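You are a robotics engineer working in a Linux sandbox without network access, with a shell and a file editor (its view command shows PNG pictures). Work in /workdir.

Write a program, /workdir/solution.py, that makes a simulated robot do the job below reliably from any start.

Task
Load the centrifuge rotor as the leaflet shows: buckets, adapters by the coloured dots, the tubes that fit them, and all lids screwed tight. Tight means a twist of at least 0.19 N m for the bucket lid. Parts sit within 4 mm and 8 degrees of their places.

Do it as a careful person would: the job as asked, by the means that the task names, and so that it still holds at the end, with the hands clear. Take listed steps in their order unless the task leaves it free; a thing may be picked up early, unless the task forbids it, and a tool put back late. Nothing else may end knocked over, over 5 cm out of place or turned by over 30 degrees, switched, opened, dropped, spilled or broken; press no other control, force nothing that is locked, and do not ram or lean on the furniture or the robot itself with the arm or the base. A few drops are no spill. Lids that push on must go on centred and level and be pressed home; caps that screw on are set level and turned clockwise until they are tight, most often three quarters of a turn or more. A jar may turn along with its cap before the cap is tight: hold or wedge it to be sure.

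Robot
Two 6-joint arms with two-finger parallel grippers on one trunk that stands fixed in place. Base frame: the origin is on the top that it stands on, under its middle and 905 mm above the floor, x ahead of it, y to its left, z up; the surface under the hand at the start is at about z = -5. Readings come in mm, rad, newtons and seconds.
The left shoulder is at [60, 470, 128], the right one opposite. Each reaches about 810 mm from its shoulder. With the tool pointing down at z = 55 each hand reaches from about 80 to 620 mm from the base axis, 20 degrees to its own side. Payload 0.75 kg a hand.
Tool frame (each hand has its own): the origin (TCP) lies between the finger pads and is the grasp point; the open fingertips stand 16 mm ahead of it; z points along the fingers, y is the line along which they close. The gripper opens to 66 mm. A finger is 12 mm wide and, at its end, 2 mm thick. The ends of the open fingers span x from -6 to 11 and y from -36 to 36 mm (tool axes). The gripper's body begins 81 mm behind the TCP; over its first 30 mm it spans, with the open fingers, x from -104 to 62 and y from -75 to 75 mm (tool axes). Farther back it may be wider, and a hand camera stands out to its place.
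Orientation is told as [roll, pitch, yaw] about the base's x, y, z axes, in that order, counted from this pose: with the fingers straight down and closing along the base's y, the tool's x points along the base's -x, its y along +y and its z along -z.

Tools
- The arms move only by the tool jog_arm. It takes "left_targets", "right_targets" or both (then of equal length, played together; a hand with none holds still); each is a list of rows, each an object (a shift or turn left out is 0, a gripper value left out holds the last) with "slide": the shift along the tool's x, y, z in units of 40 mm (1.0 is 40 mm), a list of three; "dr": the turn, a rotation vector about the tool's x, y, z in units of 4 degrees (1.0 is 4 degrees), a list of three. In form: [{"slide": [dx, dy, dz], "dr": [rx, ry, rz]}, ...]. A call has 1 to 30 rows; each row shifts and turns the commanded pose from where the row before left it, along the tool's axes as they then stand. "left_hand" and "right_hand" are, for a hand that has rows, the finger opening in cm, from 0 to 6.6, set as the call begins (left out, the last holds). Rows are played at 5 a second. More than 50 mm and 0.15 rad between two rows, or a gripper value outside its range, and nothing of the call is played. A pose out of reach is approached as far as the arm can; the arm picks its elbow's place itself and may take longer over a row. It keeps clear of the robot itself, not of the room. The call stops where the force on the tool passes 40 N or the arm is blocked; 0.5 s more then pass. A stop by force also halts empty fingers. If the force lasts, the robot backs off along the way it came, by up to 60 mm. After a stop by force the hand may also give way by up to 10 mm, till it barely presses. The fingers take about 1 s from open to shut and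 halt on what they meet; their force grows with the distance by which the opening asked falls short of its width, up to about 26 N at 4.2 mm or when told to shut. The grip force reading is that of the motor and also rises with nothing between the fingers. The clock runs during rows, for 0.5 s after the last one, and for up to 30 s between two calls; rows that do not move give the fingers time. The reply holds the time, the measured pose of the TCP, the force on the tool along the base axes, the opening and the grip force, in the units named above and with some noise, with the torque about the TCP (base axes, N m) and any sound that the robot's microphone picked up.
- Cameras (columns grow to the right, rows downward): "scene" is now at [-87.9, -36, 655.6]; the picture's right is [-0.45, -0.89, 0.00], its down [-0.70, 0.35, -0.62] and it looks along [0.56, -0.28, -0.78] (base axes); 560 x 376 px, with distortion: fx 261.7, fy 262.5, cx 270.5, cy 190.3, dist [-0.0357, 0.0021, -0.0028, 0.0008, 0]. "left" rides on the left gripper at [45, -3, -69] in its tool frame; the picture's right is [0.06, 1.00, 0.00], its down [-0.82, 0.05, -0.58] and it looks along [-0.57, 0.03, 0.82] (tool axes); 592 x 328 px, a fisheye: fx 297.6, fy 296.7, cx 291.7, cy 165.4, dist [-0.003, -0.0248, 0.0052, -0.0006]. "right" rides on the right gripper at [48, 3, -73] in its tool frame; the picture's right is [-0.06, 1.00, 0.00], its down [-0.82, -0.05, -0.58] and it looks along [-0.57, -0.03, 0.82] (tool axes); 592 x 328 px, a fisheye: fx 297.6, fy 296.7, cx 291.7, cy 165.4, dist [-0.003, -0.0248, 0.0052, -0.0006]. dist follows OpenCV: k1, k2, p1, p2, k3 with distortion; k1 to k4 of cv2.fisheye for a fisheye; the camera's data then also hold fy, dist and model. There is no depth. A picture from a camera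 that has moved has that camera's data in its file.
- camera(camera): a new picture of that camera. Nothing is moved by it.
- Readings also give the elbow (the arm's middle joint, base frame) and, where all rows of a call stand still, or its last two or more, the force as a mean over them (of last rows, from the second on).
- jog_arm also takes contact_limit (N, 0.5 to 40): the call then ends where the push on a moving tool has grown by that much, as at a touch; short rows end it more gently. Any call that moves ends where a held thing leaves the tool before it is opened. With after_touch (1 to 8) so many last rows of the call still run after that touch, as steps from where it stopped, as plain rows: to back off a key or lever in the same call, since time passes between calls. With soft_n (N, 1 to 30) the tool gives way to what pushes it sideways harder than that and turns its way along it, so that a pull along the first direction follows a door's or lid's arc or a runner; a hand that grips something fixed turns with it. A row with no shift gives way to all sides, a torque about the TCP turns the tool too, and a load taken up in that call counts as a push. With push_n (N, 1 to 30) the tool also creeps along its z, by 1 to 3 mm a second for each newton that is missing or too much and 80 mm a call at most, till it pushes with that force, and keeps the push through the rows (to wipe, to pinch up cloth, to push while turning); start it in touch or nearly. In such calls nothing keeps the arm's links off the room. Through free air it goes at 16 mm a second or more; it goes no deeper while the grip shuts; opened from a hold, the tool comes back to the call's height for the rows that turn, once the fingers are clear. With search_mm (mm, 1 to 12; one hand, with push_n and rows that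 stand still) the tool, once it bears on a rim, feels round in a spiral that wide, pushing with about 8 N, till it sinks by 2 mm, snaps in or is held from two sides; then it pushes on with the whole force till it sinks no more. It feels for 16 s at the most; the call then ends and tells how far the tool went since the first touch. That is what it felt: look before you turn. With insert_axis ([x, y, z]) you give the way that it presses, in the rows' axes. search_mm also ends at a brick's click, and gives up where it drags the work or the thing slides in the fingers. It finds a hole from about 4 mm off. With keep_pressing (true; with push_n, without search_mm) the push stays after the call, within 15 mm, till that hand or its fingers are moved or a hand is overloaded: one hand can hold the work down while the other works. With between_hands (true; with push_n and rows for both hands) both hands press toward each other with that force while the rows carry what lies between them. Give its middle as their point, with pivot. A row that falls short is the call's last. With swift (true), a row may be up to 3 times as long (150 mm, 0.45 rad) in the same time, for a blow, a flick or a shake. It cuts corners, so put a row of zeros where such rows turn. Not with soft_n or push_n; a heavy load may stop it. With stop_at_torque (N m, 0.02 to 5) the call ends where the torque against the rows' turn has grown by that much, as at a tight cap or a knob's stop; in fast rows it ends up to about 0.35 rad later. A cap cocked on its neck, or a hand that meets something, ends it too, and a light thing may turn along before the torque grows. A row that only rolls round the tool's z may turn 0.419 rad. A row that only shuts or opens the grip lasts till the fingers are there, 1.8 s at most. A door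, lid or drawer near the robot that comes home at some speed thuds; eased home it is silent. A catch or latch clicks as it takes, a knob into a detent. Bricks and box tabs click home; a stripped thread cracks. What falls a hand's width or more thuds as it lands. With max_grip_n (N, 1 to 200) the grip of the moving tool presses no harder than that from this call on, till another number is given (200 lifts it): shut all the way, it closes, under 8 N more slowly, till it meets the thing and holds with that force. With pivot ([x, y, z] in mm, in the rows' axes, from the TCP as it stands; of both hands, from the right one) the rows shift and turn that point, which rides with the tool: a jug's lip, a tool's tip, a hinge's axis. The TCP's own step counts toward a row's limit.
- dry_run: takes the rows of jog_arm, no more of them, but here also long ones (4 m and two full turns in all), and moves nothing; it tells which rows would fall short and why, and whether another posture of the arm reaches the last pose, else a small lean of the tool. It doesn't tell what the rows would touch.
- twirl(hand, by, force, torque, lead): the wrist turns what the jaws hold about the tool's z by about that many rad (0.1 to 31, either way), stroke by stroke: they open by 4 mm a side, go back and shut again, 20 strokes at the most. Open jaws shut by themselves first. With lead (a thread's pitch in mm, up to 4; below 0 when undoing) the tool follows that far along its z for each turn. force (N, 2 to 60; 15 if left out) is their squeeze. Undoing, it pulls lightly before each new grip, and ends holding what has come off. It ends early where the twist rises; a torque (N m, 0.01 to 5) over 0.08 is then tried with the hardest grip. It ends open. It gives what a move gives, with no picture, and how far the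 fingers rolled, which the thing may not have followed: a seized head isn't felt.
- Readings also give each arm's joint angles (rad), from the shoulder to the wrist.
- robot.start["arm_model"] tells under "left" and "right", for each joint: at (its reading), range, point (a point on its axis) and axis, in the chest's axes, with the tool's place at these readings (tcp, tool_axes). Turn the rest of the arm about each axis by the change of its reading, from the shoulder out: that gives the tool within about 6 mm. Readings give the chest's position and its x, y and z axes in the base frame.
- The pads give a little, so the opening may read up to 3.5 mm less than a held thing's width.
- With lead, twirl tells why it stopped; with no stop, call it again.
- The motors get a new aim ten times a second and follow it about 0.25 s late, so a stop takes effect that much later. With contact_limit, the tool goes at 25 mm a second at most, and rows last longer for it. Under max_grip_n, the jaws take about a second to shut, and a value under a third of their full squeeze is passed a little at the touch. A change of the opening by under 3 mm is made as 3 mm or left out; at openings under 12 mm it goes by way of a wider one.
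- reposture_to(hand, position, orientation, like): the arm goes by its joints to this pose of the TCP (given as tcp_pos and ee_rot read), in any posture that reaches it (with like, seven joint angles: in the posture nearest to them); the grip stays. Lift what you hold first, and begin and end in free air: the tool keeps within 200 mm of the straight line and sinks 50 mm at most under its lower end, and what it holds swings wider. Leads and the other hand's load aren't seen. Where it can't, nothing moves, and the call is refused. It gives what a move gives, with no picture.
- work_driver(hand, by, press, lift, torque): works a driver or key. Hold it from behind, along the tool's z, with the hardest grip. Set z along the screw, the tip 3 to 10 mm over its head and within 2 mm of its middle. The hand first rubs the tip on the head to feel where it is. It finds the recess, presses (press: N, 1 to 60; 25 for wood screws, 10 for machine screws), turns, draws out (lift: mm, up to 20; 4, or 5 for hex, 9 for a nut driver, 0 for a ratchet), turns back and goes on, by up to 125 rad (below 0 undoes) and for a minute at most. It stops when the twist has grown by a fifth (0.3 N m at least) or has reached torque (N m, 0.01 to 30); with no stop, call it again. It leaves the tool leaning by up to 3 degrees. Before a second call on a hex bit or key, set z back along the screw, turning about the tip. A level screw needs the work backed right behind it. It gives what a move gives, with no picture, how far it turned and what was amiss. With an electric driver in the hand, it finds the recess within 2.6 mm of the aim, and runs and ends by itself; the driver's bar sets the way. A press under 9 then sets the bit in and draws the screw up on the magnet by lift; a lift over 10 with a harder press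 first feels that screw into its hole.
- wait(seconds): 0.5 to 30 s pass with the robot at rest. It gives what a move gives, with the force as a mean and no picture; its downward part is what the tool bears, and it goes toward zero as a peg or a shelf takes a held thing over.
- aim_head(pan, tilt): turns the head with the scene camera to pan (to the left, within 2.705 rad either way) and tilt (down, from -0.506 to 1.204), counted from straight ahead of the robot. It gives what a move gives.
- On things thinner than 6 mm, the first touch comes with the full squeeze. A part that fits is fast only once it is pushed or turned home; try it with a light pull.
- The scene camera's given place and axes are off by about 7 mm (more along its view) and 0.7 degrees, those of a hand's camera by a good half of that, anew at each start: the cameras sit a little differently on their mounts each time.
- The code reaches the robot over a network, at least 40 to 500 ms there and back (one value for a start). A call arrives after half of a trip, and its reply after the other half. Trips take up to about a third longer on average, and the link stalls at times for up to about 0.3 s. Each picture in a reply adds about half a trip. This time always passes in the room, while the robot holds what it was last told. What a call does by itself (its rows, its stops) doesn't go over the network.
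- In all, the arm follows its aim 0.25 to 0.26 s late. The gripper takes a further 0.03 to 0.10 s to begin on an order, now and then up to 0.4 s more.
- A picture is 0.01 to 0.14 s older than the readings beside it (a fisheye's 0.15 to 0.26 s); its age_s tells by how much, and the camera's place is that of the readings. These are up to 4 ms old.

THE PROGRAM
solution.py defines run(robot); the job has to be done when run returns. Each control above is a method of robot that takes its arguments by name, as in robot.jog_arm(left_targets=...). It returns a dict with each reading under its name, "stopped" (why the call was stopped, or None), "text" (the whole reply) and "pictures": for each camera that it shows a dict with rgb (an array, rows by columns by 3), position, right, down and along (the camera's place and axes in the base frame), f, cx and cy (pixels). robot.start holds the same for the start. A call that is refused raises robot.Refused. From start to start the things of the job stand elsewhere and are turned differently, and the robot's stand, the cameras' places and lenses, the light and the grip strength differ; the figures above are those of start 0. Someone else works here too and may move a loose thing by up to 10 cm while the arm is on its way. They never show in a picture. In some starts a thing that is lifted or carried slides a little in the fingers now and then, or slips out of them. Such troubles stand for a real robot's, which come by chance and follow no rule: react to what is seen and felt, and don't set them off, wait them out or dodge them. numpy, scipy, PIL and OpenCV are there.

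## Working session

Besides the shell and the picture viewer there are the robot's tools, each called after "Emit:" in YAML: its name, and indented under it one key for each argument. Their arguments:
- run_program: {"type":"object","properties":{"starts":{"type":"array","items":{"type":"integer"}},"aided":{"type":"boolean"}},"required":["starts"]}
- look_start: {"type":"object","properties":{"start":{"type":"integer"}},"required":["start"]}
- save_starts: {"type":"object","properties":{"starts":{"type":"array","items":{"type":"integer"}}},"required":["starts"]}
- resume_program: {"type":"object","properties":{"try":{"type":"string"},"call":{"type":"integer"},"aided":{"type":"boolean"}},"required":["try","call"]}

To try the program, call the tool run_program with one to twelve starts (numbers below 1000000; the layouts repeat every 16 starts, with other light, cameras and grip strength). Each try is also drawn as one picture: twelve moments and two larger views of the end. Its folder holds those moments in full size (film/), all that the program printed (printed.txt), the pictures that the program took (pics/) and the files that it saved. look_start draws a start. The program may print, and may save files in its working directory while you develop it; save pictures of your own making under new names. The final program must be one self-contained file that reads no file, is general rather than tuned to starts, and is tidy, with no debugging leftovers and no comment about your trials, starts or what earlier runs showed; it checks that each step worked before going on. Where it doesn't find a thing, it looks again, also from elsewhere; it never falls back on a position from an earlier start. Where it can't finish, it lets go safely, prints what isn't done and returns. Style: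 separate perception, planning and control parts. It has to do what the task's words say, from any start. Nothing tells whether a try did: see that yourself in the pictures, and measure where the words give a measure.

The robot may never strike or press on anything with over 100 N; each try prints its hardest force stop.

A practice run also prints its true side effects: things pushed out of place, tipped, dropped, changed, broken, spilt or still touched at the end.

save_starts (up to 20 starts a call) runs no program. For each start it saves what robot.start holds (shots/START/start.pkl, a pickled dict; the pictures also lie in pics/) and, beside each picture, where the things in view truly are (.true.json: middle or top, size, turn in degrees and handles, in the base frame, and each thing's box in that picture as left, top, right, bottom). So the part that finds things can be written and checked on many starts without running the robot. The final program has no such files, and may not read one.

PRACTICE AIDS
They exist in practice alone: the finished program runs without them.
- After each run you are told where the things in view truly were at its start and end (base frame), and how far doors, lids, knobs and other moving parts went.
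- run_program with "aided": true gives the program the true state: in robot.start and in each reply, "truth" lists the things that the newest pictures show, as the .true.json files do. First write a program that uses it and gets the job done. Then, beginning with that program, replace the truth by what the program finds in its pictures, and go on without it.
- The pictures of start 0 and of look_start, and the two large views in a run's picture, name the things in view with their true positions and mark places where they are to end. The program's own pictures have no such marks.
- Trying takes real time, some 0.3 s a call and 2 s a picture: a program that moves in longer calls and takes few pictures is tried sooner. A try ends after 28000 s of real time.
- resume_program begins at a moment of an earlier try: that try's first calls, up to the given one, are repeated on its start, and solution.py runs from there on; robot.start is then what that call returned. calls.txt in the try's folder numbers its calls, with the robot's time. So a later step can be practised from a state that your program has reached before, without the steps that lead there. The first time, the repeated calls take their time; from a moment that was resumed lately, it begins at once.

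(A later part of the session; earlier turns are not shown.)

```bash
cd /workdir && cat src/a_geometry.py src/b_parts.py
```

```text
"""Load a swing-out centrifuge rotor: buckets, adapters, tubes, then the lids, screwed tight.

Lengths are in mm and angles in rad; a pose is a 4x4 matrix. The world frame is the robot's
base frame with z = 0 on the tray. A part's own frame has its origin in the middle of its foot.
"""
from dataclasses import dataclass, field
from itertools import product

import cv2
import numpy as np
from scipy.linalg import block_diag
from scipy.spatial.transform import Rotation

# ======================================================================================
# Geometry
# ======================================================================================

UP = np.array([0.0, 0.0, 1.0])
DOWN = np.diag([-1.0, 1.0, -1.0])


def norm(vector):
    return np.linalg.norm(vector, axis=-1)


def unit(vector):
    vector = np.asarray(vector, float)
    return vector / (norm(vector)[..., None] + 1e-12)


def wrap(angle):
    return (angle + np.pi) % (2 * np.pi) - np.pi


def bearing(vector):
    return np.arctan2(vector[1], vector[0])


def rot_x(angle):
    c, s = np.cos(angle), np.sin(angle)
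    return np.array([[1, 0, 0], [0, c, -s], [0, s, c]])


def rot_y(angle):
    c, s = np.cos(angle), np.sin(angle)
    return np.array([[c, 0, s], [0, 1, 0], [-s, 0, c]])


def rot_z(angle):
    c, s = np.cos(angle), np.sin(angle)
    return np.array([[c, -s, 0], [s, c, 0], [0, 0, 1]])


def make_pose(rotation=np.eye(3), position=(0, 0, 0)):
    pose = np.eye(4)
    pose[:3, :3], pose[:3, 3] = rotation, position
    return pose


def shift(x=0.0, y=0.0, z=0.0):
    return make_pose(position=(x, y, z))


def spin(angle):
    return make_pose(rot_z(angle))


def inverse(pose):
    return make_pose(pose[:3, :3].T, -pose[:3, :3].T @ pose[:3, 3])


def apply(pose, points):
    return np.asarray(points, float) @ pose[:3, :3].T + pose[:3, 3]


def nudged(pose, step):
    """The pose shifted by step[:3] and turned about its own origin by step[3:]."""
    turn = cv2.Rodrigues(np.asarray(step[3:], float))[0]
    return make_pose(turn @ pose[:3, :3], pose[:3, 3] + step[:3])


def offset(pose, reference):
    """The step that nudges the reference onto the pose."""
    turn = Rotation.from_matrix(pose[:3, :3] @ reference[:3, :3].T).as_rotvec()
    return np.r_[pose[:3, 3] - reference[:3, 3], turn]


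def step_map(rotation, lever):
    """Maps a small step to what it is at the end of the lever, then turns it by the rotation."""
    matrix = np.eye(6)
    matrix[:3, 3:] = np.cross(lever, np.eye(3))
    return np.kron(np.eye(2), rotation) @ matrix


def slant(pose, reference=np.eye(4)):
    """The angle between the z axes of two poses."""
    return np.arccos(np.clip(pose[:3, 2] @ reference[:3, 2], -1, 1))


def grid(*axes):
    return np.stack(np.meshgrid(*axes), -1).reshape(-1, len(axes))


# ======================================================================================
# The robot's arms
# ======================================================================================

UPPER_ARM = np.array([59.55, 0.0, 300.0])
FOREARM = 300.0
HAND_LENGTH = 199.7
FLANGE = np.array([[0.0, 0, 1], [0, 1, 0], [-1, 0, 0]])
JOINT_MIN = np.array([-3.0, -1.3, 0.42, -2.6, 0.2, -2.98])
JOINT_MAX = np.array([3.0, 1.19, 2.9, 2.6, 2.16, 2.98])
SHOULDERS = {"left": np.array([60.0, 470, 128]), "right": np.array([60.0, -470, 128])}
FULL_OPENING = 66.0
FINGER_OUTLINE = np.array([[-34, 9, -70], [-2, 0, 16], [9, 0, 16], [9, 2, 16], [16, 18, -20],
                           [20, 22, -22], [21, 40, -22], [23, 48, -32], [30, 60, -70]])


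def forward(joints):
    """The tool's pose as seen from the shoulder."""
    upper = rot_z(joints[0]) @ rot_y(joints[1])
    fore = upper @ rot_y(joints[2] - np.pi / 2)
    tool = fore @ rot_x(joints[3]) @ rot_y(joints[4]) @ rot_x(joints[5]) @ FLANGE
    return make_pose(tool, upper @ UPPER_ARM + fore[:, 0] * FOREARM + tool[:, 2] * HAND_LENGTH)


def backward(tool):
    """The joint angles for a tool pose; the elbow comes out straight if it is too far."""
    wrist = tool[:3, 3] - tool[:3, 2] * HAND_LENGTH
    upper, kink = norm(UPPER_ARM), np.arctan2(UPPER_ARM[0], UPPER_ARM[2])
    cosine = (wrist @ wrist - upper ** 2 - FOREARM ** 2) / (2 * upper * FOREARM)
    bend = np.arccos(np.clip(cosine, -1, 1))
    waist = bearing(wrist)
    shoulder = (np.arctan2(norm(wrist[:2]), wrist[2]) - kink
                - np.arctan2(FOREARM * np.sin(bend), upper + FOREARM * np.cos(bend)))
    fore = rot_z(waist) @ rot_y(shoulder + bend + kink - np.pi / 2)
    hand = fore.T @ tool[:3, :3] @ FLANGE.T
    return np.array([waist, shoulder, bend + kink, np.arctan2(hand[1, 0], -hand[2, 0]),
                     np.arccos(np.clip(hand[0, 0], -1, 1)), np.arctan2(hand[0, 1], hand[0, 2])])


# ======================================================================================
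# The parts
# ======================================================================================

DARKER, ANY, LIGHTER = -1, 0, 1
COLOUR_CUES = {"bright": 2, "orange": 3, "blue": 4, "yellow": 5}


@dataclass(frozen=True)
class Shape:
    """A round part. An edge's cue tells what the picture turns to on crossing it inward."""
    colour: str
    height: float
    barrels: tuple      # (bottom, top, radius); the first has the colour and is gripped
    rings: tuple        # round edges: (height, radius, cue)
    walls: tuple        # side outlines: (bottom, top, radius, cue)

    @property
    def radius(self):
        return self.barrels[0][2]


def adapter_shape(colour, bore):
    own = COLOUR_CUES[colour]
    return Shape(colour, 90, ((3, 88.2, 21.5),),
                 ((90, 21.5, own), (88, bore, DARKER), (2.6, 21.3, own)), ((4, 88, 21.5, own),))


def tube_shape(cap, body, cone):
    orange, bright = COLOUR_CUES["orange"], COLOUR_CUES["bright"]
    return Shape("orange", 114.5, ((104, 114.5, cap), (cone, 104, body), (0, cone, body / 2)),
                 ((114.5, cap, orange), (104, cap, orange), (cone, body, bright)),
                 ((cone + 5, 100, body, bright),))


SHAPES = {
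    "rotor": Shape("dark", 10.2, ((2, 10.2, 99.7),), ((10.2, 99.7, ANY), (1.7, 99.7, DARKER)), ()),
    "bucket": Shape("dark", 78, ((67, 78, 24.5), (3.1, 67, 25.6)),
                    ((78, 23.2, DARKER), (3.1, 25.6, ANY)), ((5, 64, 25.6, ANY),)),
    "blue adapter": adapter_shape("blue", 14.75),
    "yellow adapter": adapter_shape("yellow", 8.75),
    "wide tube": tube_shape(16.8, 13.8, 15),
    "slim tube": tube_shape(10.8, 7.8, 15.5),
    "lid": Shape("clear", 61.2, ((11.4, 61.2, 27.2), (0, 11.4, 28.6)),
                 ((61.2, 27.2, ANY), (0, 28.6, DARKER), (11.4, 28.6, LIGHTER)),
                 ((14, 60, 27.2, ANY),)),
}
WANTED = {"rotor": 1, "blue adapter": 2, "yellow adapter": 2, "wide tube": 2, "slim tube": 2,
          "bucket": 4, "lid": 4}

PIN_HEIGHT, PIN_RADIUS, PIN_END = 45.7, 3.5, 35.6
HUB_HALF, HUB_TOP = 35.4, 67.3
DOT_PLACE, DOT_RADIUS = 24.0, 7.85
FORK_INNER, FORK_OUTER, FORK_END = 27.4, 36.6, 85.0
SLOT_PLACE = 68.0
RACK_FLOOR, RACK_TOP = 4.0, 40.0


def ring_edges(height, radius, cue, count, centre=(0, 0)):
    """Edge samples are rows of point, tangent, inward direction and cue."""
    angle = np.arange(count) * 2 * np.pi / count
    c, s, zero = np.cos(angle), np.sin(angle), np.zeros(count)
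    return np.stack([centre[0] + radius * c, centre[1] + radius * s, zero + height,
                     -s, c, zero, -c, -s, zero, zero + cue], 1)


def line_edges(start, end, inward, cue, count):
    rest = np.r_[unit(np.subtract(end, start)), inward, cue]
    return np.hstack([np.linspace(start, end, count), np.tile(rest, (count, 1))])


def wall_edges(bottom, top, radius, cue, eye, count):
    spread = np.arccos(min(radius / (norm(eye[:2]) + 1e-9), 1))
    sides = [rot_z(bearing(eye) + sign * spread)[:, 0] for sign in (1, -1)]
    return np.vstack([line_edges(side * radius + UP * bottom, side * radius + UP * top,
                                 -side, cue, count) for side in sides])


def moved_edges(pose, edges):
    turn = pose[:3, :3].T
    return np.hstack([apply(pose, edges[:, :3]), edges[:, 3:6] @ turn, edges[:, 6:9] @ turn,
                      edges[:, 9:]])


def pin_edges(eye):
    edges = []
    for sign in (1, -1):
        pin = make_pose(rot_x(sign * np.pi / 2), UP * PIN_HEIGHT)
        sides = wall_edges(28, PIN_END - 1, PIN_RADIUS, ANY, apply(inverse(pin), eye), 5)
        edges.append(moved_edges(pin, np.vstack([sides, ring_edges(PIN_END, PIN_RADIUS, ANY, 8)])))
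    return np.vstack(edges)


def hub_edges():
    quarter = [ring_edges(HUB_TOP + 0.3, DOT_RADIUS, ANY, 16, (DOT_PLACE, 0)),
               line_edges((HUB_HALF, -23, HUB_TOP), (HUB_HALF, 23, HUB_TOP), (-1, 0, 0), LIGHTER, 9)]
    for y, inward in ((FORK_INNER, 1), (FORK_OUTER, -1), (-FORK_INNER, -1), (-FORK_OUTER, 1)):
        quarter.append(line_edges((41, y, HUB_TOP), (56, y, HUB_TOP), (0, inward, 0), LIGHTER, 4))
    return np.vstack([moved_edges(spin(k * np.pi / 2), np.vstack(quarter)) for k in range(4)])


HUB_EDGES = hub_edges()
HUB_BOXES = [(30, HUB_TOP, -HUB_HALF, HUB_HALF, -HUB_HALF, HUB_HALF)] + [
    (42, HUB_TOP, *box) for band in ((FORK_INNER, FORK_OUTER), (-FORK_OUTER, -FORK_INNER))
    for box in ((-FORK_END, FORK_END, *band), (*band, -FORK_END, FORK_END))]


def edges_of(kind, eye):
    """All edge samples of a part as seen from the eye, both in the part's frame."""
    shape = SHAPES[kind]
    edges = [ring_edges(*ring, int(36 + 0.7 * ring[1])) for ring in shape.rings]
    if shape.colour != "dark" and eye[2] > shape.height:
        # The near half of the top's rim is a mere crease and hardly shows.
        edges[0] = edges[0][((edges[0][:, :3] - eye) * edges[0][:, 6:9]).sum(1) < 0]
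    edges += [wall_edges(*wall, eye, 12) for wall in shape.walls]
    if kind == "bucket":
        edges.append(pin_edges(eye))
    if kind == "rotor":
        edges.append(HUB_EDGES)
    return np.vstack(edges)


def hidden_by(kind, points, eye, margin):
    """Which of the points the part, swollen by the margin, hides from the eye."""
    ray = eye - points + 1e-9

    def slab(axis, low, high):
        ends = (np.array([[low - margin], [high + margin]]) - points[:, axis]) / ray[:, axis]
        return ends.min(0), ends.max(0)

    def disc(radius):
        a, b = (ray[:, :2] ** 2).sum(1), (ray[:, :2] * points[:, :2]).sum(1)
        c = (points[:, :2] ** 2).sum(1) - (radius + margin) ** 2
        root = np.sqrt(np.maximum(b * b - a * c, 0))
        return (-b - root) / a, (-b + root) / a

    solids = [(slab(2, bottom, top), disc(radius)) for bottom, top, radius in SHAPES[kind].barrels]
    if kind == "rotor":
        solids += [(slab(2, *box[:2]), slab(0, *box[2:4]), slab(1, *box[4:])) for box in HUB_BOXES]
    hidden = np.zeros(len(points), bool)
    for spans in map(np.array, solids):
        hidden |= np.maximum(spans[:, 0].max(0), 0) < np.minimum(spans[:, 1].min(0), 1)
    return hidden
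```

```bash
cd /workdir && sed -n 1,300p src/c_perception.py
```

```text
# ======================================================================================
# Perception
# ======================================================================================


class Lens:
    """Maps points in a camera's frame to pixels."""

    def __init__(self, picture):
        self.focal = np.array([picture["f"], picture.get("fy", picture["f"])])
        self.centre = np.array([picture["cx"], picture["cy"]])
        self.terms = np.r_[picture.get("dist", ()), np.zeros(5)]
        self.fisheye = picture.get("model") == "fisheye"

    def project(self, points):
        k = self.terms
        if self.fisheye:
            radius = np.hypot(points[..., 0], points[..., 1]) + 1e-9
            angle = np.arctan2(radius, points[..., 2])
            a2 = np.minimum(angle ** 2, 2.2)
            bent = angle * (1 + a2 * (k[0] + a2 * (k[1] + a2 * (k[2] + a2 * k[3]))))
            flat = points[..., :2] * (bent / radius)[..., None]
        else:
            depth = np.maximum(points[..., 2], 1)
            x, y = points[..., 0] / depth, points[..., 1] / depth
            r2 = np.minimum(x * x + y * y, 4)
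            gain = 1 + r2 * (k[0] + r2 * (k[1] + r2 * k[4]))
            flat = np.stack([x * gain + 2 * k[2] * x * y + k[3] * (r2 + 2 * x * x),
                             y * gain + 2 * k[3] * x * y + k[2] * (r2 + 2 * y * y)], -1)
        return flat * self.focal + self.centre


def sample(image, pixels):
    """The image's values at pixels given in an array of any shape."""
    shape = pixels.shape[:-1]
    table = pixels.reshape(-1, shape[-1], 2).astype(np.float32)
    values = cv2.remap(image, table, None, cv2.INTER_LINEAR, borderMode=cv2.BORDER_REPLICATE)
    return values.reshape(shape + image.shape[2:])


def ramp(value, low, high):
    return np.clip((value - low) / (high - low), 0, 1)


def likeness(rgb, colour):
    """How much white-balanced pixels look like the named colour, from 0 to 1."""
    red, green, blue = np.moveaxis(np.log(rgb + 8), -1, 0)
    grey = rgb.mean(-1)
    if colour == "bright":
        return ramp(grey, 30, 55)
    if colour == "yellow":
        return ramp(green - blue, 0.15, 0.7) * ramp(red - green, 0.5, 0.35)
    if colour == "orange":
        return ramp(red - green, 0.2, 0.5)
    if colour == "blue":
        return ramp(blue - red, 0.3, 0.8) * ramp(grey, 5, 15)
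    plain = ramp(np.abs(blue - red), 0.7, 0.45)
    if colour == "dark":
        return ramp(grey, 100, 45) * np.maximum(plain, ramp(grey, 25, 15))
    return ramp(blue - red, -0.1, -0.01) * ramp(grey, 25, 45) * plain


def step_strength(step, outside, inside, cues):
    """How strongly colour steps, and the colours on both sides of them, agree with their cues."""
    strength = np.where(np.abs(cues) == 1, cues * step.sum(-1) / np.sqrt(3), norm(step))
    for colour, cue in COLOUR_CUES.items():
        these = np.broadcast_to(cues == cue, strength.shape)
        if these.any():
            gain = likeness(inside[these], colour) - (colour != "bright") * likeness(outside[these], colour)
            strength[these] *= ramp(gain, 0.02, 0.15)
    return strength


@dataclass
class Outline:
    """Visible edge samples: points in the camera's frame, their pixels and inward normals."""
    points: np.ndarray
    pixels: np.ndarray
    normals: np.ndarray
    cues: np.ndarray


@dataclass
class Fit:
    """A part's pose in the camera's frame, and how many of how many edge samples bear it out."""
    seen_at: np.ndarray
    match: float = 0.0
    count: int = 0

    @property
    def support(self):
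        return self.count * (self.match - 0.45)


class View:
    """One picture, white-balanced, with the rig and the reading that it was taken at."""

    def __init__(self, picture, rig, reading, opening=None):
        self.lens, self.rig, self.reading = Lens(picture), rig, reading
        image = cv2.GaussianBlur(np.asarray(picture["rgb"], np.float32), (0, 0), 0.7)
        some = image[::4, ::4].reshape(-1, 3)
        white = np.median(some[some.sum(1) >= np.percentile(some.sum(1), 60)], 0)
        self.image = image * (140 / (white + 1))
        self.grain = np.percentile(norm(self.image[::4, 2::4] - self.image[::4, :-2:4]), 40) / 2
        self.blurred = {}
        rows, columns = np.indices(image.shape[:2])
        self.usable = np.zeros(image.shape[:2], np.uint8)
        self.usable[4:-4, 4:-4] = 1
        if self.lens.fisheye:
            radius = np.hypot(columns - self.lens.centre[0], rows - self.lens.centre[1])
            self.usable[radius > image.shape[1] / 2] = 0
        if opening is not None:
            self._blank_fingers(opening)

    def _blank_fingers(self, opening):
        outline = np.vstack(np.linspace(FINGER_OUTLINE, np.roll(FINGER_OUTLINE, -1, 0), 8, axis=1))
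        for side in (1, -1):
            finger = apply(inverse(self.rig.mount()), (outline + [0, opening / 2, 0]) * [1, side, 1])
            polygon = [np.round(self.lens.project(finger)).astype(np.int32)]
            cv2.fillPoly(self.usable, polygon, 0)
            cv2.polylines(self.usable, polygon, True, 0, 7)

    def blank(self, balls):
        """Leave out the part of the picture that balls (x, y, z, radius) cover."""
        points = apply(inverse(self.rig.camera(self.reading)), balls[:, :3])
        sizes = self.lens.focal[0] * balls[:, 3] * norm(points) / np.maximum(points[:, 2], 1) ** 2
        for pixel, size, depth in zip(self.lens.project(points), sizes, points[:, 2]):
            if depth > 150:
                cv2.circle(self.usable, (int(pixel[0]), int(pixel[1])), int(size), 0, -1)

    def outline(self, thing, seen_at, others=(), edges=None):
        """The visible edges of a thing; others are (kind, pose) pairs, all in the camera's frame."""
        eye = inverse(seen_at)[:3, 3]
        edges = edges_of(thing.kind, eye) if edges is None else edges
        edges = edges[(edges[:, 2] >= thing.sunk) & ~hidden_by(thing.kind, edges[:, :3], eye, -0.3)]
        edges = moved_edges(seen_at, edges)
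        if len(edges):
            edges = edges[sample(self.usable, self.lens.project(edges[:, :3])) > 0]
        for other, pose in others if len(edges) else ():
            back = inverse(pose)
            edges = edges[~hidden_by(other, apply(back, edges[:, :3]), back[:3, 3], 1.0)]
        points = edges[:, :3]
        pixels = self.lens.project(points)
        normals = unit((self.lens.project(points + 0.1 * edges[:, 3:6]) - pixels)[:, ::-1] * [-1, 1])
        inward = self.lens.project(points + 0.1 * edges[:, 6:9]) - pixels
        normals *= np.where((inward * normals).sum(1) < 0, -1, 1)[:, None]
        return Outline(points, pixels, normals, edges[:, 9])

    def contrast(self, pixels, normals, cues, blur):
        """How well the picture bears out edges at these pixels, from 0 to 1 for each."""
        if blur not in self.blurred:
            self.blurred[blur] = cv2.GaussianBlur(self.image, (0, 0), blur)
        outer, inner = (sample(self.blurred[blur], pixels + way * blur * normals) for way in (-1.5, 1.5))
        strength = np.maximum(step_strength(inner - outer, outer, inner, cues), 0) / np.sqrt(2 * (outer + inner).mean(-1) + 1)
        return strength / (strength + 1.5) * sample(self.usable, pixels)

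    def align(self, outlines, origin, covariance):
        """The likely rigid motion about the origin that best lays the outlines on the picture."""
        points, normals, cues = (np.concatenate([getattr(o, name) for o in outlines])
                                 for name in ("points", "normals", "cues"))
        some = slice(None, None, len(points) // 160 + 1)
        values, vectors = np.linalg.eigh(covariance)
        root = vectors * np.sqrt(np.maximum(values, 0))
        random = np.random.default_rng(0)
        best = np.zeros((1, 6))
        for count, spread, blur in ((1500, 1.2, 3.0), (600, 0.35, 2.0), (400, 0.15, 1.3), (300, 0.07, 1.0)):
            draws = best[random.integers(len(best), size=count)] + spread * random.normal(size=(count, 6))
            draws = np.vstack([best, np.zeros(6), draws])
            steps = draws @ root.T
            turns = Rotation.from_rotvec(steps[:, 3:]).as_matrix().transpose(0, 2, 1)
            moved = (points[some] - origin) @ turns + (origin + steps[:, None, :3])
            score = self.contrast(self.lens.project(moved), normals[some], cues[some], blur).mean(1)
            best = draws[np.argsort(0.002 * (draws ** 2).sum(1) - score)[:8]]
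        return nudged(shift(*origin), root @ best[0]) @ shift(*-origin)

    def nearest_edges(self, outline, reach):
        """For each sample, the distance along its normal to an edge, and that edge's weight."""
        steps = np.arange(-reach - 3, reach + 3.01, 0.5)
        line = outline.pixels[:, None] + outline.normals[:, None] * steps[:, None]
        along = (outline.normals[:, ::-1] * [-1, 1])[:, None]
        profile = sum(sample(self.image, line + along * a) for a in (-1.5, -0.5, 0.5, 1.5)) / 4
        strength = step_strength((profile[:, 7:-4] - profile[:, 4:-7]) / 1.5, profile[:, :-11], profile[:, 11:],
                                 outline.cues[:, None])
        places = (steps[8:-5] + steps[5:-8]) / 2
        before, here, after = strength[:, :-2], strength[:, 1:-1], strength[:, 2:]
        peaks = np.where((here >= before) & (here > after), here * np.exp(-(places / reach) ** 2), 0)
        best = np.arange(len(peaks)), peaks.argmax(1)
        bend = np.minimum(before[best] - 2 * here[best] + after[best], -1e-9)
        distance = places[best[1]] + 0.25 * np.clip((before[best] - after[best]) / bend, -1, 1)
        floor = 0.7 + 1.2 * self.grain
        found = outline.pixels + outline.normals * distance[:, None]
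        askew = norm(sample(self.image, found + 1.5 * along[:, 0]) - sample(self.image, found - 1.5 * along[:, 0]))
        parallel = ramp(askew / 3 / (np.abs(here[best]) + floor), 0.5, 0.25)
        return distance, ramp(here[best], floor, floor + 3) * parallel * (peaks[best] > 0)

    def evidence(self, outline, seen_at, reach):
        """What the edges say about a part's pose: information, pull and the share that matches."""
        distance, weight = self.nearest_edges(outline, reach)
        slope = np.stack([((self.lens.project(outline.points + 0.01 * axis) - outline.pixels)
                           * outline.normals).sum(1) / 0.01 for axis in np.eye(3)], 1)
        rows = np.hstack([slope, np.cross(outline.points - seen_at[:3, 3], slope)])
        weighted = rows * (weight / (1 + (3.5 * distance / reach) ** 2) / 0.7 ** 2)[:, None]
        information, pull = rows.T @ weighted, weighted.T @ distance
        middle = outline.points.mean(0)
        blur = block_diag(np.eye(3) * (0.1 + 0.001 * norm(middle)) ** 2
                          + np.outer(middle, middle) * 0.007 ** 2, np.eye(3) * 0.004 ** 2)
        to_origin = step_map(np.eye(3), seen_at[:3, 3] - middle)
        soften = np.linalg.inv(np.eye(6) + information @ to_origin @ blur @ to_origin.T)
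        return soften @ information, soften @ pull, np.mean(weight * (np.abs(distance) < 1.3))

    def fit(self, thing, seen_at, covariance, others):
        """Fit one thing to the edges near it."""
        start = seen_at
        for reach in (6, 4, 2.5, 2):
            outline = self.outline(thing, seen_at, others)
            if len(outline.cues) < 20:
                return Fit(start)
            information, pull, match = self.evidence(outline, seen_at, reach)
            pull = pull + information @ offset(seen_at, start)
            seen_at = nudged(start, np.linalg.solve(np.eye(6) + covariance @ information, covariance @ pull))
        return Fit(seen_at, match, len(outline.cues))

    def silhouette_scores(self, kind, camera, feet, axes):
        """How well the part's colour fills its silhouette, for many places and axes at once."""
        bottom, top, radius = SHAPES[kind].barrels[0]
        bottom = bottom if kind.endswith("tube") else 0
        middles = feet + axes * (bottom + top) / 2
        to_eye = camera[:3, 3] - middles
        axes = axes * np.where((to_eye * axes).sum(1) < 0, -1, 1)[:, None]
        across = unit(np.cross(axes, to_eye))
        frames = np.stack([np.cross(across, axes), across, axes], 1)
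        arc, wall = np.linspace(-1.3, 1.3, 7), np.linspace(-0.8, 0.8, 4)
        angle = np.r_[arc, arc + np.pi, np.full(4, 1.5), np.full(4, -1.5)]
        pattern = np.stack([np.cos(angle), np.sin(angle), np.r_[-np.ones(7), np.ones(7), wall, wall]], 1)
        band = np.maximum(1.3 * norm(to_eye) / self.lens.focal[0], 3.5)[:, None, None]

        def look(sizes):
            pixels = self.lens.project(apply(inverse(camera), middles[:, None] + (pattern * sizes) @ frames))
            return sample(self.image, pixels), sample(self.usable, pixels)

        size, colour = np.array([radius, radius, (top - bottom) / 2]), SHAPES[kind].colour
        (inner, _), (outer, usable), (core, _) = look(size - band), look(size + band), look(size / 2)
        if colour == "clear":
            step = likeness(inner, colour) * ramp(norm(inner - outer), 6, 26) - 0.45
        else:
            step = likeness(inner, colour) - likeness(outer, colour)
        return (step * usable).mean(1) * np.sqrt(likeness(core, colour).mean(1))

    def pin_turn(self, bucket, seen_at, others):
        """The turn of a bucket about its axis that puts its pins where the picture shows them."""
        def score(turn):
            pose = seen_at @ spin(turn)
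            pins = self.outline(bucket, pose, others, pin_edges(inverse(pose)[:3, 3]))
            if len(pins.cues) < 3:
                return 0
            distance, weight = self.nearest_edges(pins, 2.5)
            # A pin glints on its inside and has plain ground about it.
            mm = self.lens.focal[0] / norm(pins.points).mean()
            across = pins.pixels + np.multiply.outer([1.7 * mm, 0, -2.5, -2.5 - 1.5 * mm], pins.normals)
            texture = [1.5, 3, -2.25, -2.25] @ self.contrast(across, pins.normals, pins.cues, 0.6)
            return np.sum(weight * np.exp(-distance ** 2 / 2) + texture - 0.25)

        return max(np.radians(np.arange(-90, 90)), key=lambda turn: score(turn) - min(10 * abs(turn), 1.5))


class HeadRig:
    """The scene camera; its values are how far it truly sits from its given place."""
    DOUBT = np.array([7, 7, 12, 0.012, 0.012, 0.012])
    DRIFT = np.array([0.5, 0.5, 0.5, 0.001, 0.001, 0.001])

    def __init__(self):
        self.values = np.zeros(6)
        self.slots = None

    def camera(self, reading, change=0.0):
        return reading @ nudged(np.eye(4), self.values + change)


class HandRig:
    """An arm with its camera; its values are the errors of joints, base, camera mount and tool."""
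    DOUBT = np.repeat([0.012, 0.045, 6, 0.006, 3.5, 0.005, 0.5, 0.002], 3)
    DRIFT = np.repeat([1e-4, 2e-4, 0.05, 1e-4, 0.02, 2e-5, 0, 0], 3)
    SAG = slice(18, 24)

    def __init__(self, shoulder, given_mount):
        self.shoulder, self.given_mount = shoulder, given_mount
        self.values = np.zeros(24)
        self.slots = None

    def mount(self, change=0.0):
        return nudged(self.given_mount, (self.values + change)[12:18])

    def tool(self, joints, change=0.0):
        values = self.values + change
        base = nudged(shift(*self.shoulder), values[6:12])
        return nudged(base @ forward(joints + values[:6]), values[self.SAG])

    def camera(self, joints, change=0.0):
        return self.tool(joints, change) @ self.mount(change)
```

```bash
cd /workdir && sed -n 300,560p src/c_perception.py
```

```text
    def body(self, joints):
        """Balls (x, y, z, radius) that cover the arm."""
        tool = self.tool(joints)
        knots = [(*self.shoulder, 70), (*(self.shoulder + rot_z(joints[0]) @ rot_y(joints[1]) @ UPPER_ARM), 70),
                 (*apply(tool, -UP * HAND_LENGTH), 55), (*apply(tool, (-15, 0, -100)), 95), (*tool[:3, 3], 45)]
        return np.vstack(np.linspace(knots[:-1], knots[1:], 8))

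    def joints(self, tool):
        """The joint readings at which the tool truly has this pose."""
        base = nudged(shift(*self.shoulder), self.values[6:12])
        return backward(inverse(base) @ nudged(tool, -self.values[self.SAG])) - self.values[:6]

    def reaches(self, tool, spare=0.0):
        joints = self.joints(tool)
        return bool(np.all(joints > JOINT_MIN + spare) and np.all(joints < JOINT_MAX - spare / 3))


class Thing:
    """A part on the bench, in the hand or in the rotor."""

    def __init__(self, kind, pose=None, slots=None):
        self.kind, self.shape, self.pose, self.slots = kind, SHAPES[kind], pose, slots
        self.is_tube = kind.endswith("tube")
        self.sunk = (RACK_TOP - RACK_FLOOR) * self.is_tube      # how much of its lower end is out of sight
        self.held = False
        self.seated = False
        self.lost = False
        self.misses = 0     # pictures in a row that should have shown it and did not

    @property
    def top(self):
        return apply(self.pose, UP * self.shape.height)

    @property
    def middle(self):
        return apply(self.pose, UP * self.shape.height / 2)


class World:
    """Estimates the poses of the things and the errors of the rigs together (a Kalman filter)."""
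    MATCH = 0.3

    def __init__(self, rigs):
        self.covariance = np.zeros((0, 0))
        self.things = []
        for rig in rigs:
            rig.slots = self._allot(rig.DOUBT)

    def _allot(self, doubt):
        first = len(self.covariance)
        self.covariance = block_diag(self.covariance, np.diag(np.square(doubt)))
        return np.arange(first, first + len(doubt))

    def _forget(self, slots, covariance):
        self.covariance[slots] = self.covariance[:, slots] = 0
        self.covariance[np.ix_(slots, slots)] = covariance

    def of_kind(self, kind):
        return [thing for thing in self.things if thing.kind == kind]

    def add(self, kind, pose):
        thing = Thing(kind, pose, self._allot(np.ones(6)))
        self.things.append(thing)
        return thing

    def widen(self, things, doubt, frame=None):
        """Allow that the things have moved as one by the doubt, given along and about the frame's axes."""
        frame = shift(*things[0].pose[:3, 3]) if frame is None else frame
        slots = np.concatenate([thing.slots for thing in things])
        spread = np.vstack([step_map(frame[:3, :3], apply(inverse(frame), thing.pose[:3, 3])) * doubt
                            for thing in things])
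        self.covariance[np.ix_(slots, slots)] += spread @ spread.T

    def loosen(self, thing, doubt, frame=None):
        """Trust the thing's pose only to within the doubt, whatever was known of it before."""
        self._forget(thing.slots, 0)
        self.widen([thing], doubt, frame)

    def loosen_standing(self, thing, distance):
        lean = 0.006 if thing.is_tube else 0.001
        self.loosen(thing, [distance, distance, 0.3, lean, lean, 0.08])

    def _in_camera(self, view, change):
        """The things' poses in the camera's frame if the estimate were changed so."""
        back = inverse(view.rig.camera(view.reading, change[view.rig.slots]))
        riding = inverse(view.rig.camera(view.reading))
        return {thing: (riding if thing.held else back) @ nudged(thing.pose, change[thing.slots])
                for thing in self.things}

    @staticmethod
    def _camera_slope(view, change):
        camera = view.rig.camera(view.reading, change)
        return camera, np.stack([offset(view.rig.camera(view.reading, change + 1e-5 * axis), camera) / 1e-5
                                 for axis in np.eye(len(change))], 1)

    @staticmethod
    def _in_front(thing, seen_at):
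        """The other things that may hide some of this one."""
        def cone(body):
            middle = apply(seen_at[body], UP * body.shape.height / 2)
            size = np.hypot(body.shape.radius + 10, body.shape.height / 2)
            return unit(middle), np.arcsin(min(size / norm(middle), 1))

        axis, width = cone(thing)
        cones = {other: cone(other) for other in seen_at if other is not thing}
        return [(other.kind, seen_at[other]) for other, (towards, wide) in cones.items()
                if towards @ axis > np.cos(width + wide)]

    def _outlines(self, view, seen_at, things):
        outlines = {thing: view.outline(thing, seen_at[thing], self._in_front(thing, seen_at))
                    for thing in things}
        return {thing: outline for thing, outline in outlines.items() if len(outline.cues) >= 20}

    def _first_guess(self, view, sought):
        """Lay the outlines roughly on the picture where the estimate is too unsure to follow edges."""
        rig = view.rig
        seen_at = self._in_camera(view, np.zeros(len(self.covariance)))
        camera, slope = self._camera_slope(view, 0 * rig.values)
        into_camera = step_map(camera[:3, :3].T, np.zeros(3))
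        slope = into_camera @ slope
        doubt = slope @ self.covariance[np.ix_(rig.slots, rig.slots)] @ slope.T
        if np.trace(doubt[3:, 3:]) > 0.012 ** 2 or np.trace(doubt[:3, :3]) > 3.0 ** 2:
            outlines = self._outlines(view, seen_at, [t for t in self.things if not t.held])
            if outlines:
                motion = view.align(outlines.values(), np.zeros(3), doubt)
                seen_at = {thing: pose if thing.held else motion @ pose for thing, pose in seen_at.items()}
        for thing, outline in self._outlines(view, seen_at, sought).items():
            doubt = into_camera @ self.covariance[np.ix_(thing.slots, thing.slots)] @ into_camera.T
            guesses = (seen_at[thing], view.align([outline], seen_at[thing][:3, 3], doubt) @ seen_at[thing])
            near, far = (view.fit(thing, guess, doubt, self._in_front(thing, seen_at)) for guess in guesses)
            seen_at[thing] = (far if far.support > near.support + 3 else near).seen_at
        return seen_at

    def _weigh(self, view, evidence, seen_at, change):
        """One Gauss-Newton step on the estimate's change; also gives the covariance after it."""
        rig, size = view.rig, len(change)
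        camera, slope = self._camera_slope(view, change[rig.slots])
        expected = self._in_camera(view, change)
        information, pull = np.zeros((size, size)), np.zeros(size)
        for thing, (weight, towards, _) in evidence.items():
            by_rig = -step_map(camera[:3, :3].T, camera[:3, :3] @ expected[thing][:3, 3]) @ slope
            rows = np.hstack([by_rig * (not thing.held), step_map(camera[:3, :3].T, np.zeros(3))])
            slots = np.r_[rig.slots, thing.slots]
            miss = offset(expected[thing], seen_at[thing]) - rows @ change[slots]
            information[np.ix_(slots, slots)] += rows.T @ weight @ rows
            pull[slots] += rows.T @ (towards - weight @ miss)
        after = np.linalg.solve(np.eye(size) + self.covariance @ information, self.covariance)
        return after @ pull, (after + after.T) / 2

    def observe(self, view, sought=()):
        """Correct the estimate by one picture; tells how well each thing in view matches it."""
        rig = view.rig
        self.covariance[rig.slots, rig.slots] += rig.DRIFT ** 2
        if isinstance(rig, HandRig):
            before = rig.tool(view.reading)
            rig.values[rig.SAG] = 0
            self._forget(rig.slots[rig.SAG], np.diag(rig.DOUBT[rig.SAG] ** 2))
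            for thing in self.things:
                if thing.held:
                    thing.pose = rig.tool(view.reading) @ inverse(before) @ thing.pose
        seen_at = self._first_guess(view, sought)
        change, matches, things = np.zeros(len(self.covariance)), {}, self.things
        for reach, least in ((6, 0), (4, 0), (2.5, self.MATCH - 0.05), (2, self.MATCH)):
            evidence = {thing: view.evidence(outline, seen_at[thing], reach)
                        for thing, outline in self._outlines(view, seen_at, things).items()}
            matches.update({thing: found[2] for thing, found in evidence.items()})
            things = [thing for thing in evidence if matches[thing] >= least]
            for _ in range(2):
                change, after = self._weigh(view, {t: evidence[t] for t in things}, seen_at, change)
            seen_at = self._in_camera(view, change)
        if max(matches.values(), default=0) > self.MATCH + 0.1:
            self.covariance = after
            rig.values += change[rig.slots]
            for thing in self.things:
                thing.pose = rig.camera(view.reading) @ seen_at[thing]
            self._count_misses(view, seen_at, matches)
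        return matches

    def _count_misses(self, view, seen_at, matches):
        for thing, outline in self._outlines(view, seen_at, matches).items():
            if matches[thing] > self.MATCH:
                thing.misses = 0
            elif matches[thing] < 0.2 and len(outline.cues) > 55 and not (thing.held or thing.seated):
                thing.misses += 1
                thing.lost |= thing.misses > 1

    def reconsider(self, view, things, motions):
        """Move the things by one of the motions if the last then fits the picture clearly better."""
        thing, camera = things[-1], view.rig.camera(view.reading)
        seen_at = self._in_camera(view, np.zeros(len(self.covariance)))
        others = self._in_front(thing, {t: pose for t, pose in seen_at.items() if t not in things[:-1]})
        others = [] if thing.held else others
        guesses = [inverse(camera) @ motion @ thing.pose for motion in motions]
        outlines = [view.outline(thing, guess, others) for guess in guesses]
        scores = [np.sum(view.contrast(o.pixels, o.normals, o.cues, 2.0) - 0.2) if len(o.cues) else 0
                  for o in outlines]

        def fitted(guess):
            freedom = step_map(guess[:3, :3], -UP * thing.shape.height) * [1.5, 1.5, 2, 0.02, 0.02, 0.02]
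            return view.fit(thing, guess, freedom @ freedom.T, others)

        best = max((fitted(guesses[index]) for index in np.argsort(scores)[-6:]), key=lambda fit: fit.support)
        if best.support < max(fitted(seen_at[thing]).support, 0) + 10:
            return False
        motion = camera @ best.seen_at @ inverse(thing.pose)
        for moved in things:
            moved.pose = motion @ moved.pose
        return True

    def aim_pins(self, view, bucket):
        seen_at = self._in_camera(view, np.zeros(len(self.covariance)))
        bucket.pose = bucket.pose @ spin(view.pin_turn(bucket, seen_at[bucket], self._in_front(bucket, seen_at)))

    def search(self, view, kind, spots, ignore=()):
        """Poses of standing parts of this kind at spots that no known thing takes up, best first."""
        shape, camera = SHAPES[kind], view.rig.camera(view.reading)
        known = [thing for thing in self.things if thing not in ignore]
        for other in known:
            spots = spots[norm(spots - other.middle[:2]) > other.shape.radius + shape.radius - 6]
        others = [(other.kind, inverse(camera) @ other.pose) for other in known]
        feet = np.c_[spots, np.full(len(spots), RACK_FLOOR if kind.endswith("tube") else 0)]
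        scores = view.silhouette_scores(kind, camera, feet, np.tile(UP, (len(feet), 1)))
        freedom = step_map(camera[:3, :3].T, np.zeros(3)) * [5, 5, 2, 0.01, 0.01, 0.05]
        found = []
        for _ in range(16):
            best = scores.argmax()
            if scores[best] < 0.08:
                break
            pose, colour = shift(*feet[best]), scores[best]
            if kind == "rotor":
                pose, colour = self._read_dots(view, camera, pose)
            fit = view.fit(Thing(kind), inverse(camera) @ pose, freedom @ freedom.T, others)
            if fit.match > 0.55 if kind == "lid" else fit.match > max(0.42, 0.95 - colour):
                found.append((fit.match + colour / 2, camera @ fit.seen_at))
            scores[norm(feet - feet[best]) < 1.2 * shape.radius + 5] = 0
        poses = []
        for _, pose in sorted(found, key=lambda entry: -entry[0]):
            pose = make_pose(rot_z(bearing(pose[:, 0])), (*pose[:2, 3], feet[0, 2]))
            if all(norm(pose[:2, 3] - other[:2, 3]) > 1.8 * shape.radius for other in poses):
                poses.append(pose)
        return poses

    @staticmethod
    def _read_dots(view, camera, pose):
        """The rotor's pose with the blue dots on its x axis, and how clearly the dots show."""
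        tries = grid(np.arange(-10, 11, 2), np.arange(-10, 11, 2), np.radians(np.arange(-90, 90, 3)))
        dot = ring_edges(0, DOT_RADIUS * 0.6, ANY, 6)[:, :3]
        scores = 0
        for quarter, colour in enumerate(("blue", "yellow") * 2):
            angle = tries[:, 2] + quarter * np.pi / 2
            centres = np.c_[tries[:, 0] + DOT_PLACE * np.cos(angle), tries[:, 1] + DOT_PLACE * np.sin(angle),
                            np.full(len(tries), HUB_TOP)]
            pixels = view.lens.project(apply(inverse(camera) @ pose, centres[:, None] + dot))
            scores = scores + likeness(sample(view.image, pixels), colour).mean(1) / 4
        x, y, yaw = tries[np.argmax(scores)]
        return pose @ shift(x, y) @ spin(yaw), np.max(scores)
```

```bash
cd /workdir && cat src/d_planning.py
```

```text
# ======================================================================================
# Planning
# ======================================================================================


@dataclass(frozen=True)
class Handling:
    """How a kind of part is gripped and put into the rotor."""
    depth: float        # of the finger pads below its top
    width: float        # of the grip that holds it
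    opening: float      # of the fingers round it
    seat: float         # of its foot above the foot of what carries it
    mouth: float        # above its seat, where it begins to enter


HANDLING = {
    "bucket": Handling(12, 51.5, 66, 12, 56),
    "blue adapter": Handling(6, 42.5, 62, 4, 74),
    "yellow adapter": Handling(6, 42.5, 62, 4, 74),
    "wide tube": Handling(11, 32.7, 54, 6, 84),
    "slim tube": Handling(11, 20.7, 44, 6, 84),
    "lid": Handling(17, 55.5, 66, 73.5, 4.5),
}
LOADS = (("bucket", "blue adapter", "wide tube", "lid"), ("bucket", "yellow adapter", "slim tube", "lid"))
TILTS = np.radians([0, 5, 10, 15, 20, 25, 30, 35, 40, 45, -10, -20, -30, -40, -45])
HEADINGS = np.radians(np.arange(0, 360, 15))
HOVER = 55.0
SPARE = 0.15
THREAD_PITCH = 3.0
TURN_STEP = 0.025
SHELF_AHEAD = 215.0     # of the rotor; a shelf runs along the tray's far side
LEAFLET_LEFT, LEAFLET_TOP = 480.0, 240.0


class Slot:
    """One of the rotor's four places, with the parts that it is to get and those that it has."""

    def __init__(self, rotor, quarter):
        self.rotor, self.quarter = rotor, quarter
        self.kinds = LOADS[quarter % 2]
        self.parts = []
        self.turned = 0.0
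        self.tight = False

    @property
    def frame(self):
        return self.rotor.pose @ spin(self.quarter * np.pi / 2) @ shift(SLOT_PLACE)

    @property
    def pins(self):
        """The frame whose y axis the bucket swings about."""
        return make_pose(self.frame[:3, :3], apply(self.parts[0].pose, UP * PIN_HEIGHT))

    @property
    def swing(self):
        top = apply(inverse(self.pins), self.parts[-1].top)
        return np.arctan2(top[0], top[2])

    def swung(self, angle):
        """The motion of a swing by this angle."""
        return self.pins @ make_pose(rot_y(angle)) @ inverse(self.pins)

    def seat(self, kind):
        """Where a part of this kind is to sit: upright, under the mouth of what carries it."""
        level, below = self.kinds.index(kind), self.frame
        if level:
            carrier = self.parts[level == 2]
            below = make_pose(below[:3, :3], carrier.top - UP * carrier.shape.height)
        screwed = THREAD_PITCH * self.turned / (2 * np.pi) * (kind == "lid")
        return below @ shift(z=HANDLING[kind].seat - screwed)


@dataclass
class Move:
    """Carry a part into a slot or, to take it up afresh, to a free spot on the tray."""
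    cost: float
    side: str
    part: Thing
    tilt: float
    take: float         # the hand's heading about the part's axis where it is taken
    put: float          # and about the axis of its place
    slot: Slot = None
    spot: np.ndarray = None
    tweak: np.ndarray = field(default_factory=shift)    # tried where the part does not go in as aimed

    @property
    def place(self):
        return (self.slot.seat(self.part.kind) if self.slot else self.spot) @ self.tweak


def grasp(kind, heading, tilt, deeper=0.0):
    """The tool's pose in the frame of the part that it grips."""
    height = SHAPES[kind].height - HANDLING[kind].depth - deeper
    pads = shift(0 if kind == "lid" else -2, 0, -9)
    return make_pose(rot_z(heading) @ rot_y(-tilt) @ DOWN, UP * height) @ pads


def hand_points(opening):
    """Points on the outside of the hand, in the tool's frame."""
    fingers = [grid(xs, (opening / 2 + out) * np.array([-1, 1]), [z]) for xs, out, z in
               (((-3, 9), 2, 16), ((-9, 13), 10, -2), ((-16, 20), 22, -20), ((-24, 24), 45, -35))]
    camera = grid((25, 65), (-20, 20), (-58, -100))
    rail = grid((-35, 0, 35), np.linspace(-78, 78, 5), (-75, -130))
    bracket = grid((-70, -108), (-32, 32), (-81, -140))
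    return np.vstack(fingers + [camera, rail, bracket])


def part_points(part):
    """Points on the outside of a part, in its frame."""
    rings = [(z, radius) for bottom, top, radius in part.shape.barrels for z in (bottom, top)]
    rings += [(PIN_HEIGHT - PIN_RADIUS, PIN_END)] * (part.kind == "bucket")
    return np.vstack([ring_edges(z, radius, ANY, 10)[:, :3] for z, radius in rings])


def stance_of(rig, tool):
    """The wrist's position, the hand's swing from the arm's own direction, its pitch and its lean."""
    wrist = apply(tool, -UP * HAND_LENGTH)
    heading, pitch, lean = Rotation.from_matrix(tool[:3, :3] @ DOWN).as_euler("ZYX")
    return np.r_[wrist, wrap(heading - bearing(wrist - rig.shoulder)), pitch, lean]


def tool_at(rig, stance):
    heading = stance[3] + bearing(stance[:3] - rig.shoulder)
    rotation = rot_z(heading) @ rot_y(stance[4]) @ rot_x(stance[5]) @ DOWN
    return make_pose(rotation, stance[:3]) @ shift(z=HAND_LENGTH)


def eased(rig, tool):
    """The tool's pose, pitched about its own origin just as far as the arm's length calls for."""
    axis = unit(np.cross(tool[:3, 3] - rig.shoulder, UP))
    poses = (nudged(tool, np.r_[0, 0, 0, axis * pitch]) for pitch in np.arange(0, 0.7, 0.02))
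    return next((pose for pose in poses if rig.joints(pose)[2] > JOINT_MIN[2] + 0.02), tool)


def between(rig, start, goal, step):
    """Evenly spaced tool poses that lead from the start to the goal."""
    a, b = stance_of(rig, start), stance_of(rig, goal)
    count = int(max(norm(goal[:3, 3] - start[:3, 3]) / step, norm(b[3:] - a[3:]) / 0.12)) + 1
    return [tool_at(rig, stance) for stance in np.linspace(a, b, count + 1)[1:]]


class Planner:
    """Chooses arms, grasps and routes from what the world's estimate holds."""

    def __init__(self, world, rigs):
        self.world, self.rigs = world, rigs
        self.fixtures = [(0, 0, 60, 900)] + [(*rig.shoulder[:2], 85, 170) for rig in rigs.values()]
        self.tray = None
        self.spots = np.zeros((0, 2))

    def map_tray(self):
        """Take the tray's direction, its free area and the rack from where the parts stand."""
        places = np.array([thing.middle[:2] for thing in self.world.things], np.float32)
        across = np.linalg.svd(places - places.mean(0))[2][1]
        self.tray = shift(*self.world.of_kind("rotor")[0].middle[:2]) @ spin(bearing(across * np.sign(across[0])))
        hull = cv2.convexHull(places)
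        spots = grid(*(np.arange(low, high, 15.0) for low, high in zip(places.min(0), places.max(0))))
        self.spots = np.array([spot for spot in spots if cv2.pointPolygonTest(hull, spot.tolist(), True) > -8])
        self.fixtures += [(*thing.middle[:2], 42, RACK_TOP) for thing in self.world.things
                          if thing.kind.endswith("tube")]

    def obstacles(self, ignore=()):
        """Upright cylinders (x, y, radius, top) that cover all that stands about."""
        discs = list(self.fixtures)
        for thing in self.world.things:
            if thing in ignore:
                continue
            radius = max(barrel[2] for barrel in thing.shape.barrels)
            for x, y, z in np.linspace(thing.pose[:3, 3], thing.top, 4 if slant(thing.pose) > 0.2 else 2):
                discs.append((x, y, radius, z + radius * np.sin(slant(thing.pose))))
            if thing.kind == "bucket":
                discs.append((*thing.middle[:2], PIN_END, thing.middle[2] + 11))
            if thing.kind == "rotor":
                discs.append((*thing.middle[:2], np.hypot(FORK_END, FORK_OUTER), HUB_TOP))
        return np.array(discs)

    def sink(self, tool, points, discs, margin):
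        """How far the tool must rise to lift the points, given in its frame, over all near them."""
        points = apply(tool, points)
        near = norm(points[:, None, :2] - discs[:, :2]) < discs[:, 2] + margin
        heights = (near * discs[:, 3]).max(1)
        if self.tray is not None:
            ahead, left, _ = apply(inverse(self.tray), points).T
            heights = np.maximum(heights, np.where(ahead > SHELF_AHEAD, np.inf, LEAFLET_TOP * (left > LEAFLET_LEFT)))
        return np.max(heights - points[:, 2])

    def off_shelf(self, tool, points):
        """The tool's pose, drawn back as far as is needed to keep the points off the shelf."""
        if self.tray is None:
            return tool
        excess = max(apply(inverse(self.tray) @ tool, points)[:, 0].max() - SHELF_AHEAD + 1, 0)
        return shift(*-excess * self.tray[:3, 0]) @ tool

    def route(self, side, start, goal, points, ignore=()):
        """Tool poses that carry the points over all in between, or None if out of reach."""
        rig, discs = self.rigs[side], self.obstacles(ignore)
        raised = [start] + between(rig, start, goal, 22)
        for clearance in (14, 8):
            raised = [self.off_shelf(tool, points) for tool in raised]
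            own = np.array([tool[2, 3] for tool in raised])
            need = own + [max(self.sink(tool, points, discs, 12) + clearance, 0) for tool in raised]
            need = np.maximum(need, np.maximum(np.r_[need[1:], 0], np.r_[0, need[:-1]]))
            arch = np.minimum(np.maximum.accumulate(need), np.maximum.accumulate(need[::-1])[::-1])
            raised = [eased(rig, shift(z=lift) @ tool) for lift, tool in zip(arch - own, raised)]
        if not all(rig.reaches(tool, -0.03) for tool in raised):
            return None
        return between(rig, start, raised[0], 18) + raised[1:] + between(rig, raised[-1], goal, 12)

    def resting_pose(self, side, outward, height):
        """The hand drawn in, with the arm turned outward by this angle."""
        rig = self.rigs[side]
        wrist = rig.shoulder + rot_z(outward * np.sign(rig.shoulder[1])) @ [190, 0, 0]
        tool = tool_at(rig, np.r_[wrist[:2], height + HAND_LENGTH, 0, 0, 0])
        return self.off_shelf(tool, hand_points(FULL_OPENING))

    def viewpoint(self, side, targets, swing, tilt=0.0, lean=0.0):
        """A free tool pose, held so, whose camera looks at the first of the targets that allows one."""
        rig, discs = self.rigs[side], self.obstacles()
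        for outward, target, distance in product((0, 0.25, 0.5), targets, (120, 160, 200)):
            turn = rot_z(bearing(target - rig.shoulder)) @ rot_y(-outward) @ rot_z(swing) @ rot_y(-tilt) @ rot_x(lean)
            tool = make_pose(turn @ DOWN, target) @ shift(0.3 * distance, 0, -distance)
            if rig.reaches(tool, 0.35) and self.sink(tool, hand_points(FULL_OPENING), discs, 30) < -35:
                return tool
        return None

    def _heading_costs(self, side, kind, place, tilt, lift, discs, liked_swing=0.0):
        """For each heading, the cost of gripping a part at this place; infinite where it can't be."""
        rig, costs = self.rigs[side], np.full(len(HEADINGS), np.inf)
        points = hand_points(HANDLING[kind].opening)
        if norm(place[:2, 3] - rig.shoulder[:2]) < 800:
            for index, heading in enumerate(HEADINGS):
                tool = place @ grasp(kind, heading, tilt)
                poses = (shift(z=lift) @ tool, tool, tool @ shift(z=-HOVER))
                if (tool[2, 2] < -0.6 and abs(tool[2, 1]) < 0.2 and all(rig.reaches(p, SPARE) for p in poses)
                        and self.sink(tool, points, discs, 4) < -2):
                    costs[index] = (0.02 * abs(stance_of(rig, tool)[3] - liked_swing)
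                                    + 0.2 * (self.sink(tool, points, discs, 15) > -2))
        return costs

    def _direct(self, side, part, start, slot=None, spot=None):
        """The cheapest way for one arm to carry the part from the start pose, or None."""
        kind = part.kind
        place = slot.seat(kind) if slot else spot
        around_start = self.obstacles([part])
        around_place = self.obstacles([part] + (slot.parts if slot else []))
        tops = [thing.top[2] for thing in self.world.things if thing.seated]
        lift = max(tops + [HUB_TOP]) + 18 - place[2, 3] if slot else 60
        screwed = kind == "lid" and slot is not None
        for tilt in TILTS:
            take = self._heading_costs(side, kind, start, tilt, 60, around_start)
            if np.isinf(take).all():
                continue
            put = self._heading_costs(side, kind, place, tilt, lift, around_place, 1.5 * screwed)
            costs = take[:, None] + put
            if kind == "bucket":
                costs += 0.3 * np.abs(np.cos(2 * HEADINGS))[:, None]    # the camera sees a pin best aslant
                if slot:
                    costs[np.abs(np.sin(HEADINGS[:, None] - HEADINGS)) > 0.01] = np.inf
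            for i, j in zip(*np.unravel_index(np.argsort(costs, None)[:3], costs.shape)):
                if np.isinf(costs[i, j]):
                    break
                held = grasp(kind, HEADINGS[i], tilt)
                points = np.vstack([hand_points(HANDLING[kind].width), apply(inverse(held), part_points(part))])
                above = shift(z=lift) @ place @ grasp(kind, HEADINGS[j], tilt)
                if self.route(side, start @ held, above, points, [part]):
                    awkward = (tilt / (0.25 if screwed else 0.35 if slot else 0.6)) ** 2
                    return Move(costs[i, j] + awkward, side, part, tilt, HEADINGS[i], HEADINGS[j], slot, spot)
        return None

    def _relays(self, part, slot):
        """First legs of ways that set the part down on the tray nearer to the slot."""
        discs = self.obstacles([part])
        room = (norm(self.spots[:, None] - discs[:, :2]) - discs[:, 2]).min(1)
        spots = self.spots[room > part.shape.radius + 18]
        reach = {side: np.maximum(norm(spots - rig.shoulder[:2]), 450) for side, rig in self.rigs.items()}
        for first in self.rigs if len(spots) else ():
            for second in self.rigs:
                best = np.argmin(np.maximum(reach[first], reach[second] + 30) + 0.05 * norm(spots - part.middle[:2]))
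                spot = shift(*spots[best])
                last = self._direct(second, part, spot, slot)
                move = last and self._direct(first, part, part.pose, spot=spot)
                if move:
                    move.cost += last.cost + 0.8
                    yield move

    def best_move(self, slot, side_costs):
        """The best next move toward the slot's next part, or None."""
        kind = slot.kinds[len(slot.parts)]
        parts = [part for part in self.world.of_kind(kind) if not part.seated]
        moves = [move for part in parts for side in self.rigs
                 if (move := self._direct(side, part, part.pose, slot))]
        if not kind.endswith("tube") and all(move.cost > 0.8 for move in moves):
            moves += [move for part in parts for move in self._relays(part, slot)]
        return min(moves, key=lambda move: move.cost + side_costs[move.side], default=None)

    def helix(self, side, lid, tool, step):
        """Tool poses, a step apart, that screw the gripped lid down for as long as there is room."""
        rig, discs, points = self.rigs[side], self.obstacles([lid]), hand_points(FULL_OPENING)
        axis = shift(*apply(lid.pose, UP * (lid.shape.height - 12)))
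        poses, roll = [], -np.inf
        for angle in np.arange(0, 2 * np.pi, step):
            pose = axis @ shift(z=-THREAD_PITCH * angle / (2 * np.pi)) @ spin(-angle) @ inverse(axis) @ tool
            before, roll = roll, rig.joints(pose)[5]
            if roll < before or not rig.reaches(pose) or self.sink(pose, points, discs, 3) > 0:
                break
            poses.append(pose)
        return poses

    def stroke(self, lid, sides):
        """The arm and the grasp that can turn the seated lid far while leaning least, or None."""
        for deeper, tilt in ((0, 0), (8, 0), (8, 0.06), (4, 0.12), (0, 0.2), (-6, 0.3)):
            for side in sides:
                grasps = [grasp("lid", heading, tilt, deeper) for heading in HEADINGS]
                grasps = [held for held in grasps if self.rigs[side].reaches(lid.pose @ held, 0.06)]
                rooms = [len(self.helix(side, lid, lid.pose @ held, 0.2)) for held in grasps]
                if max(rooms, default=0) > 6:
                    return side, grasps[np.argmax(rooms)]
        return None
```

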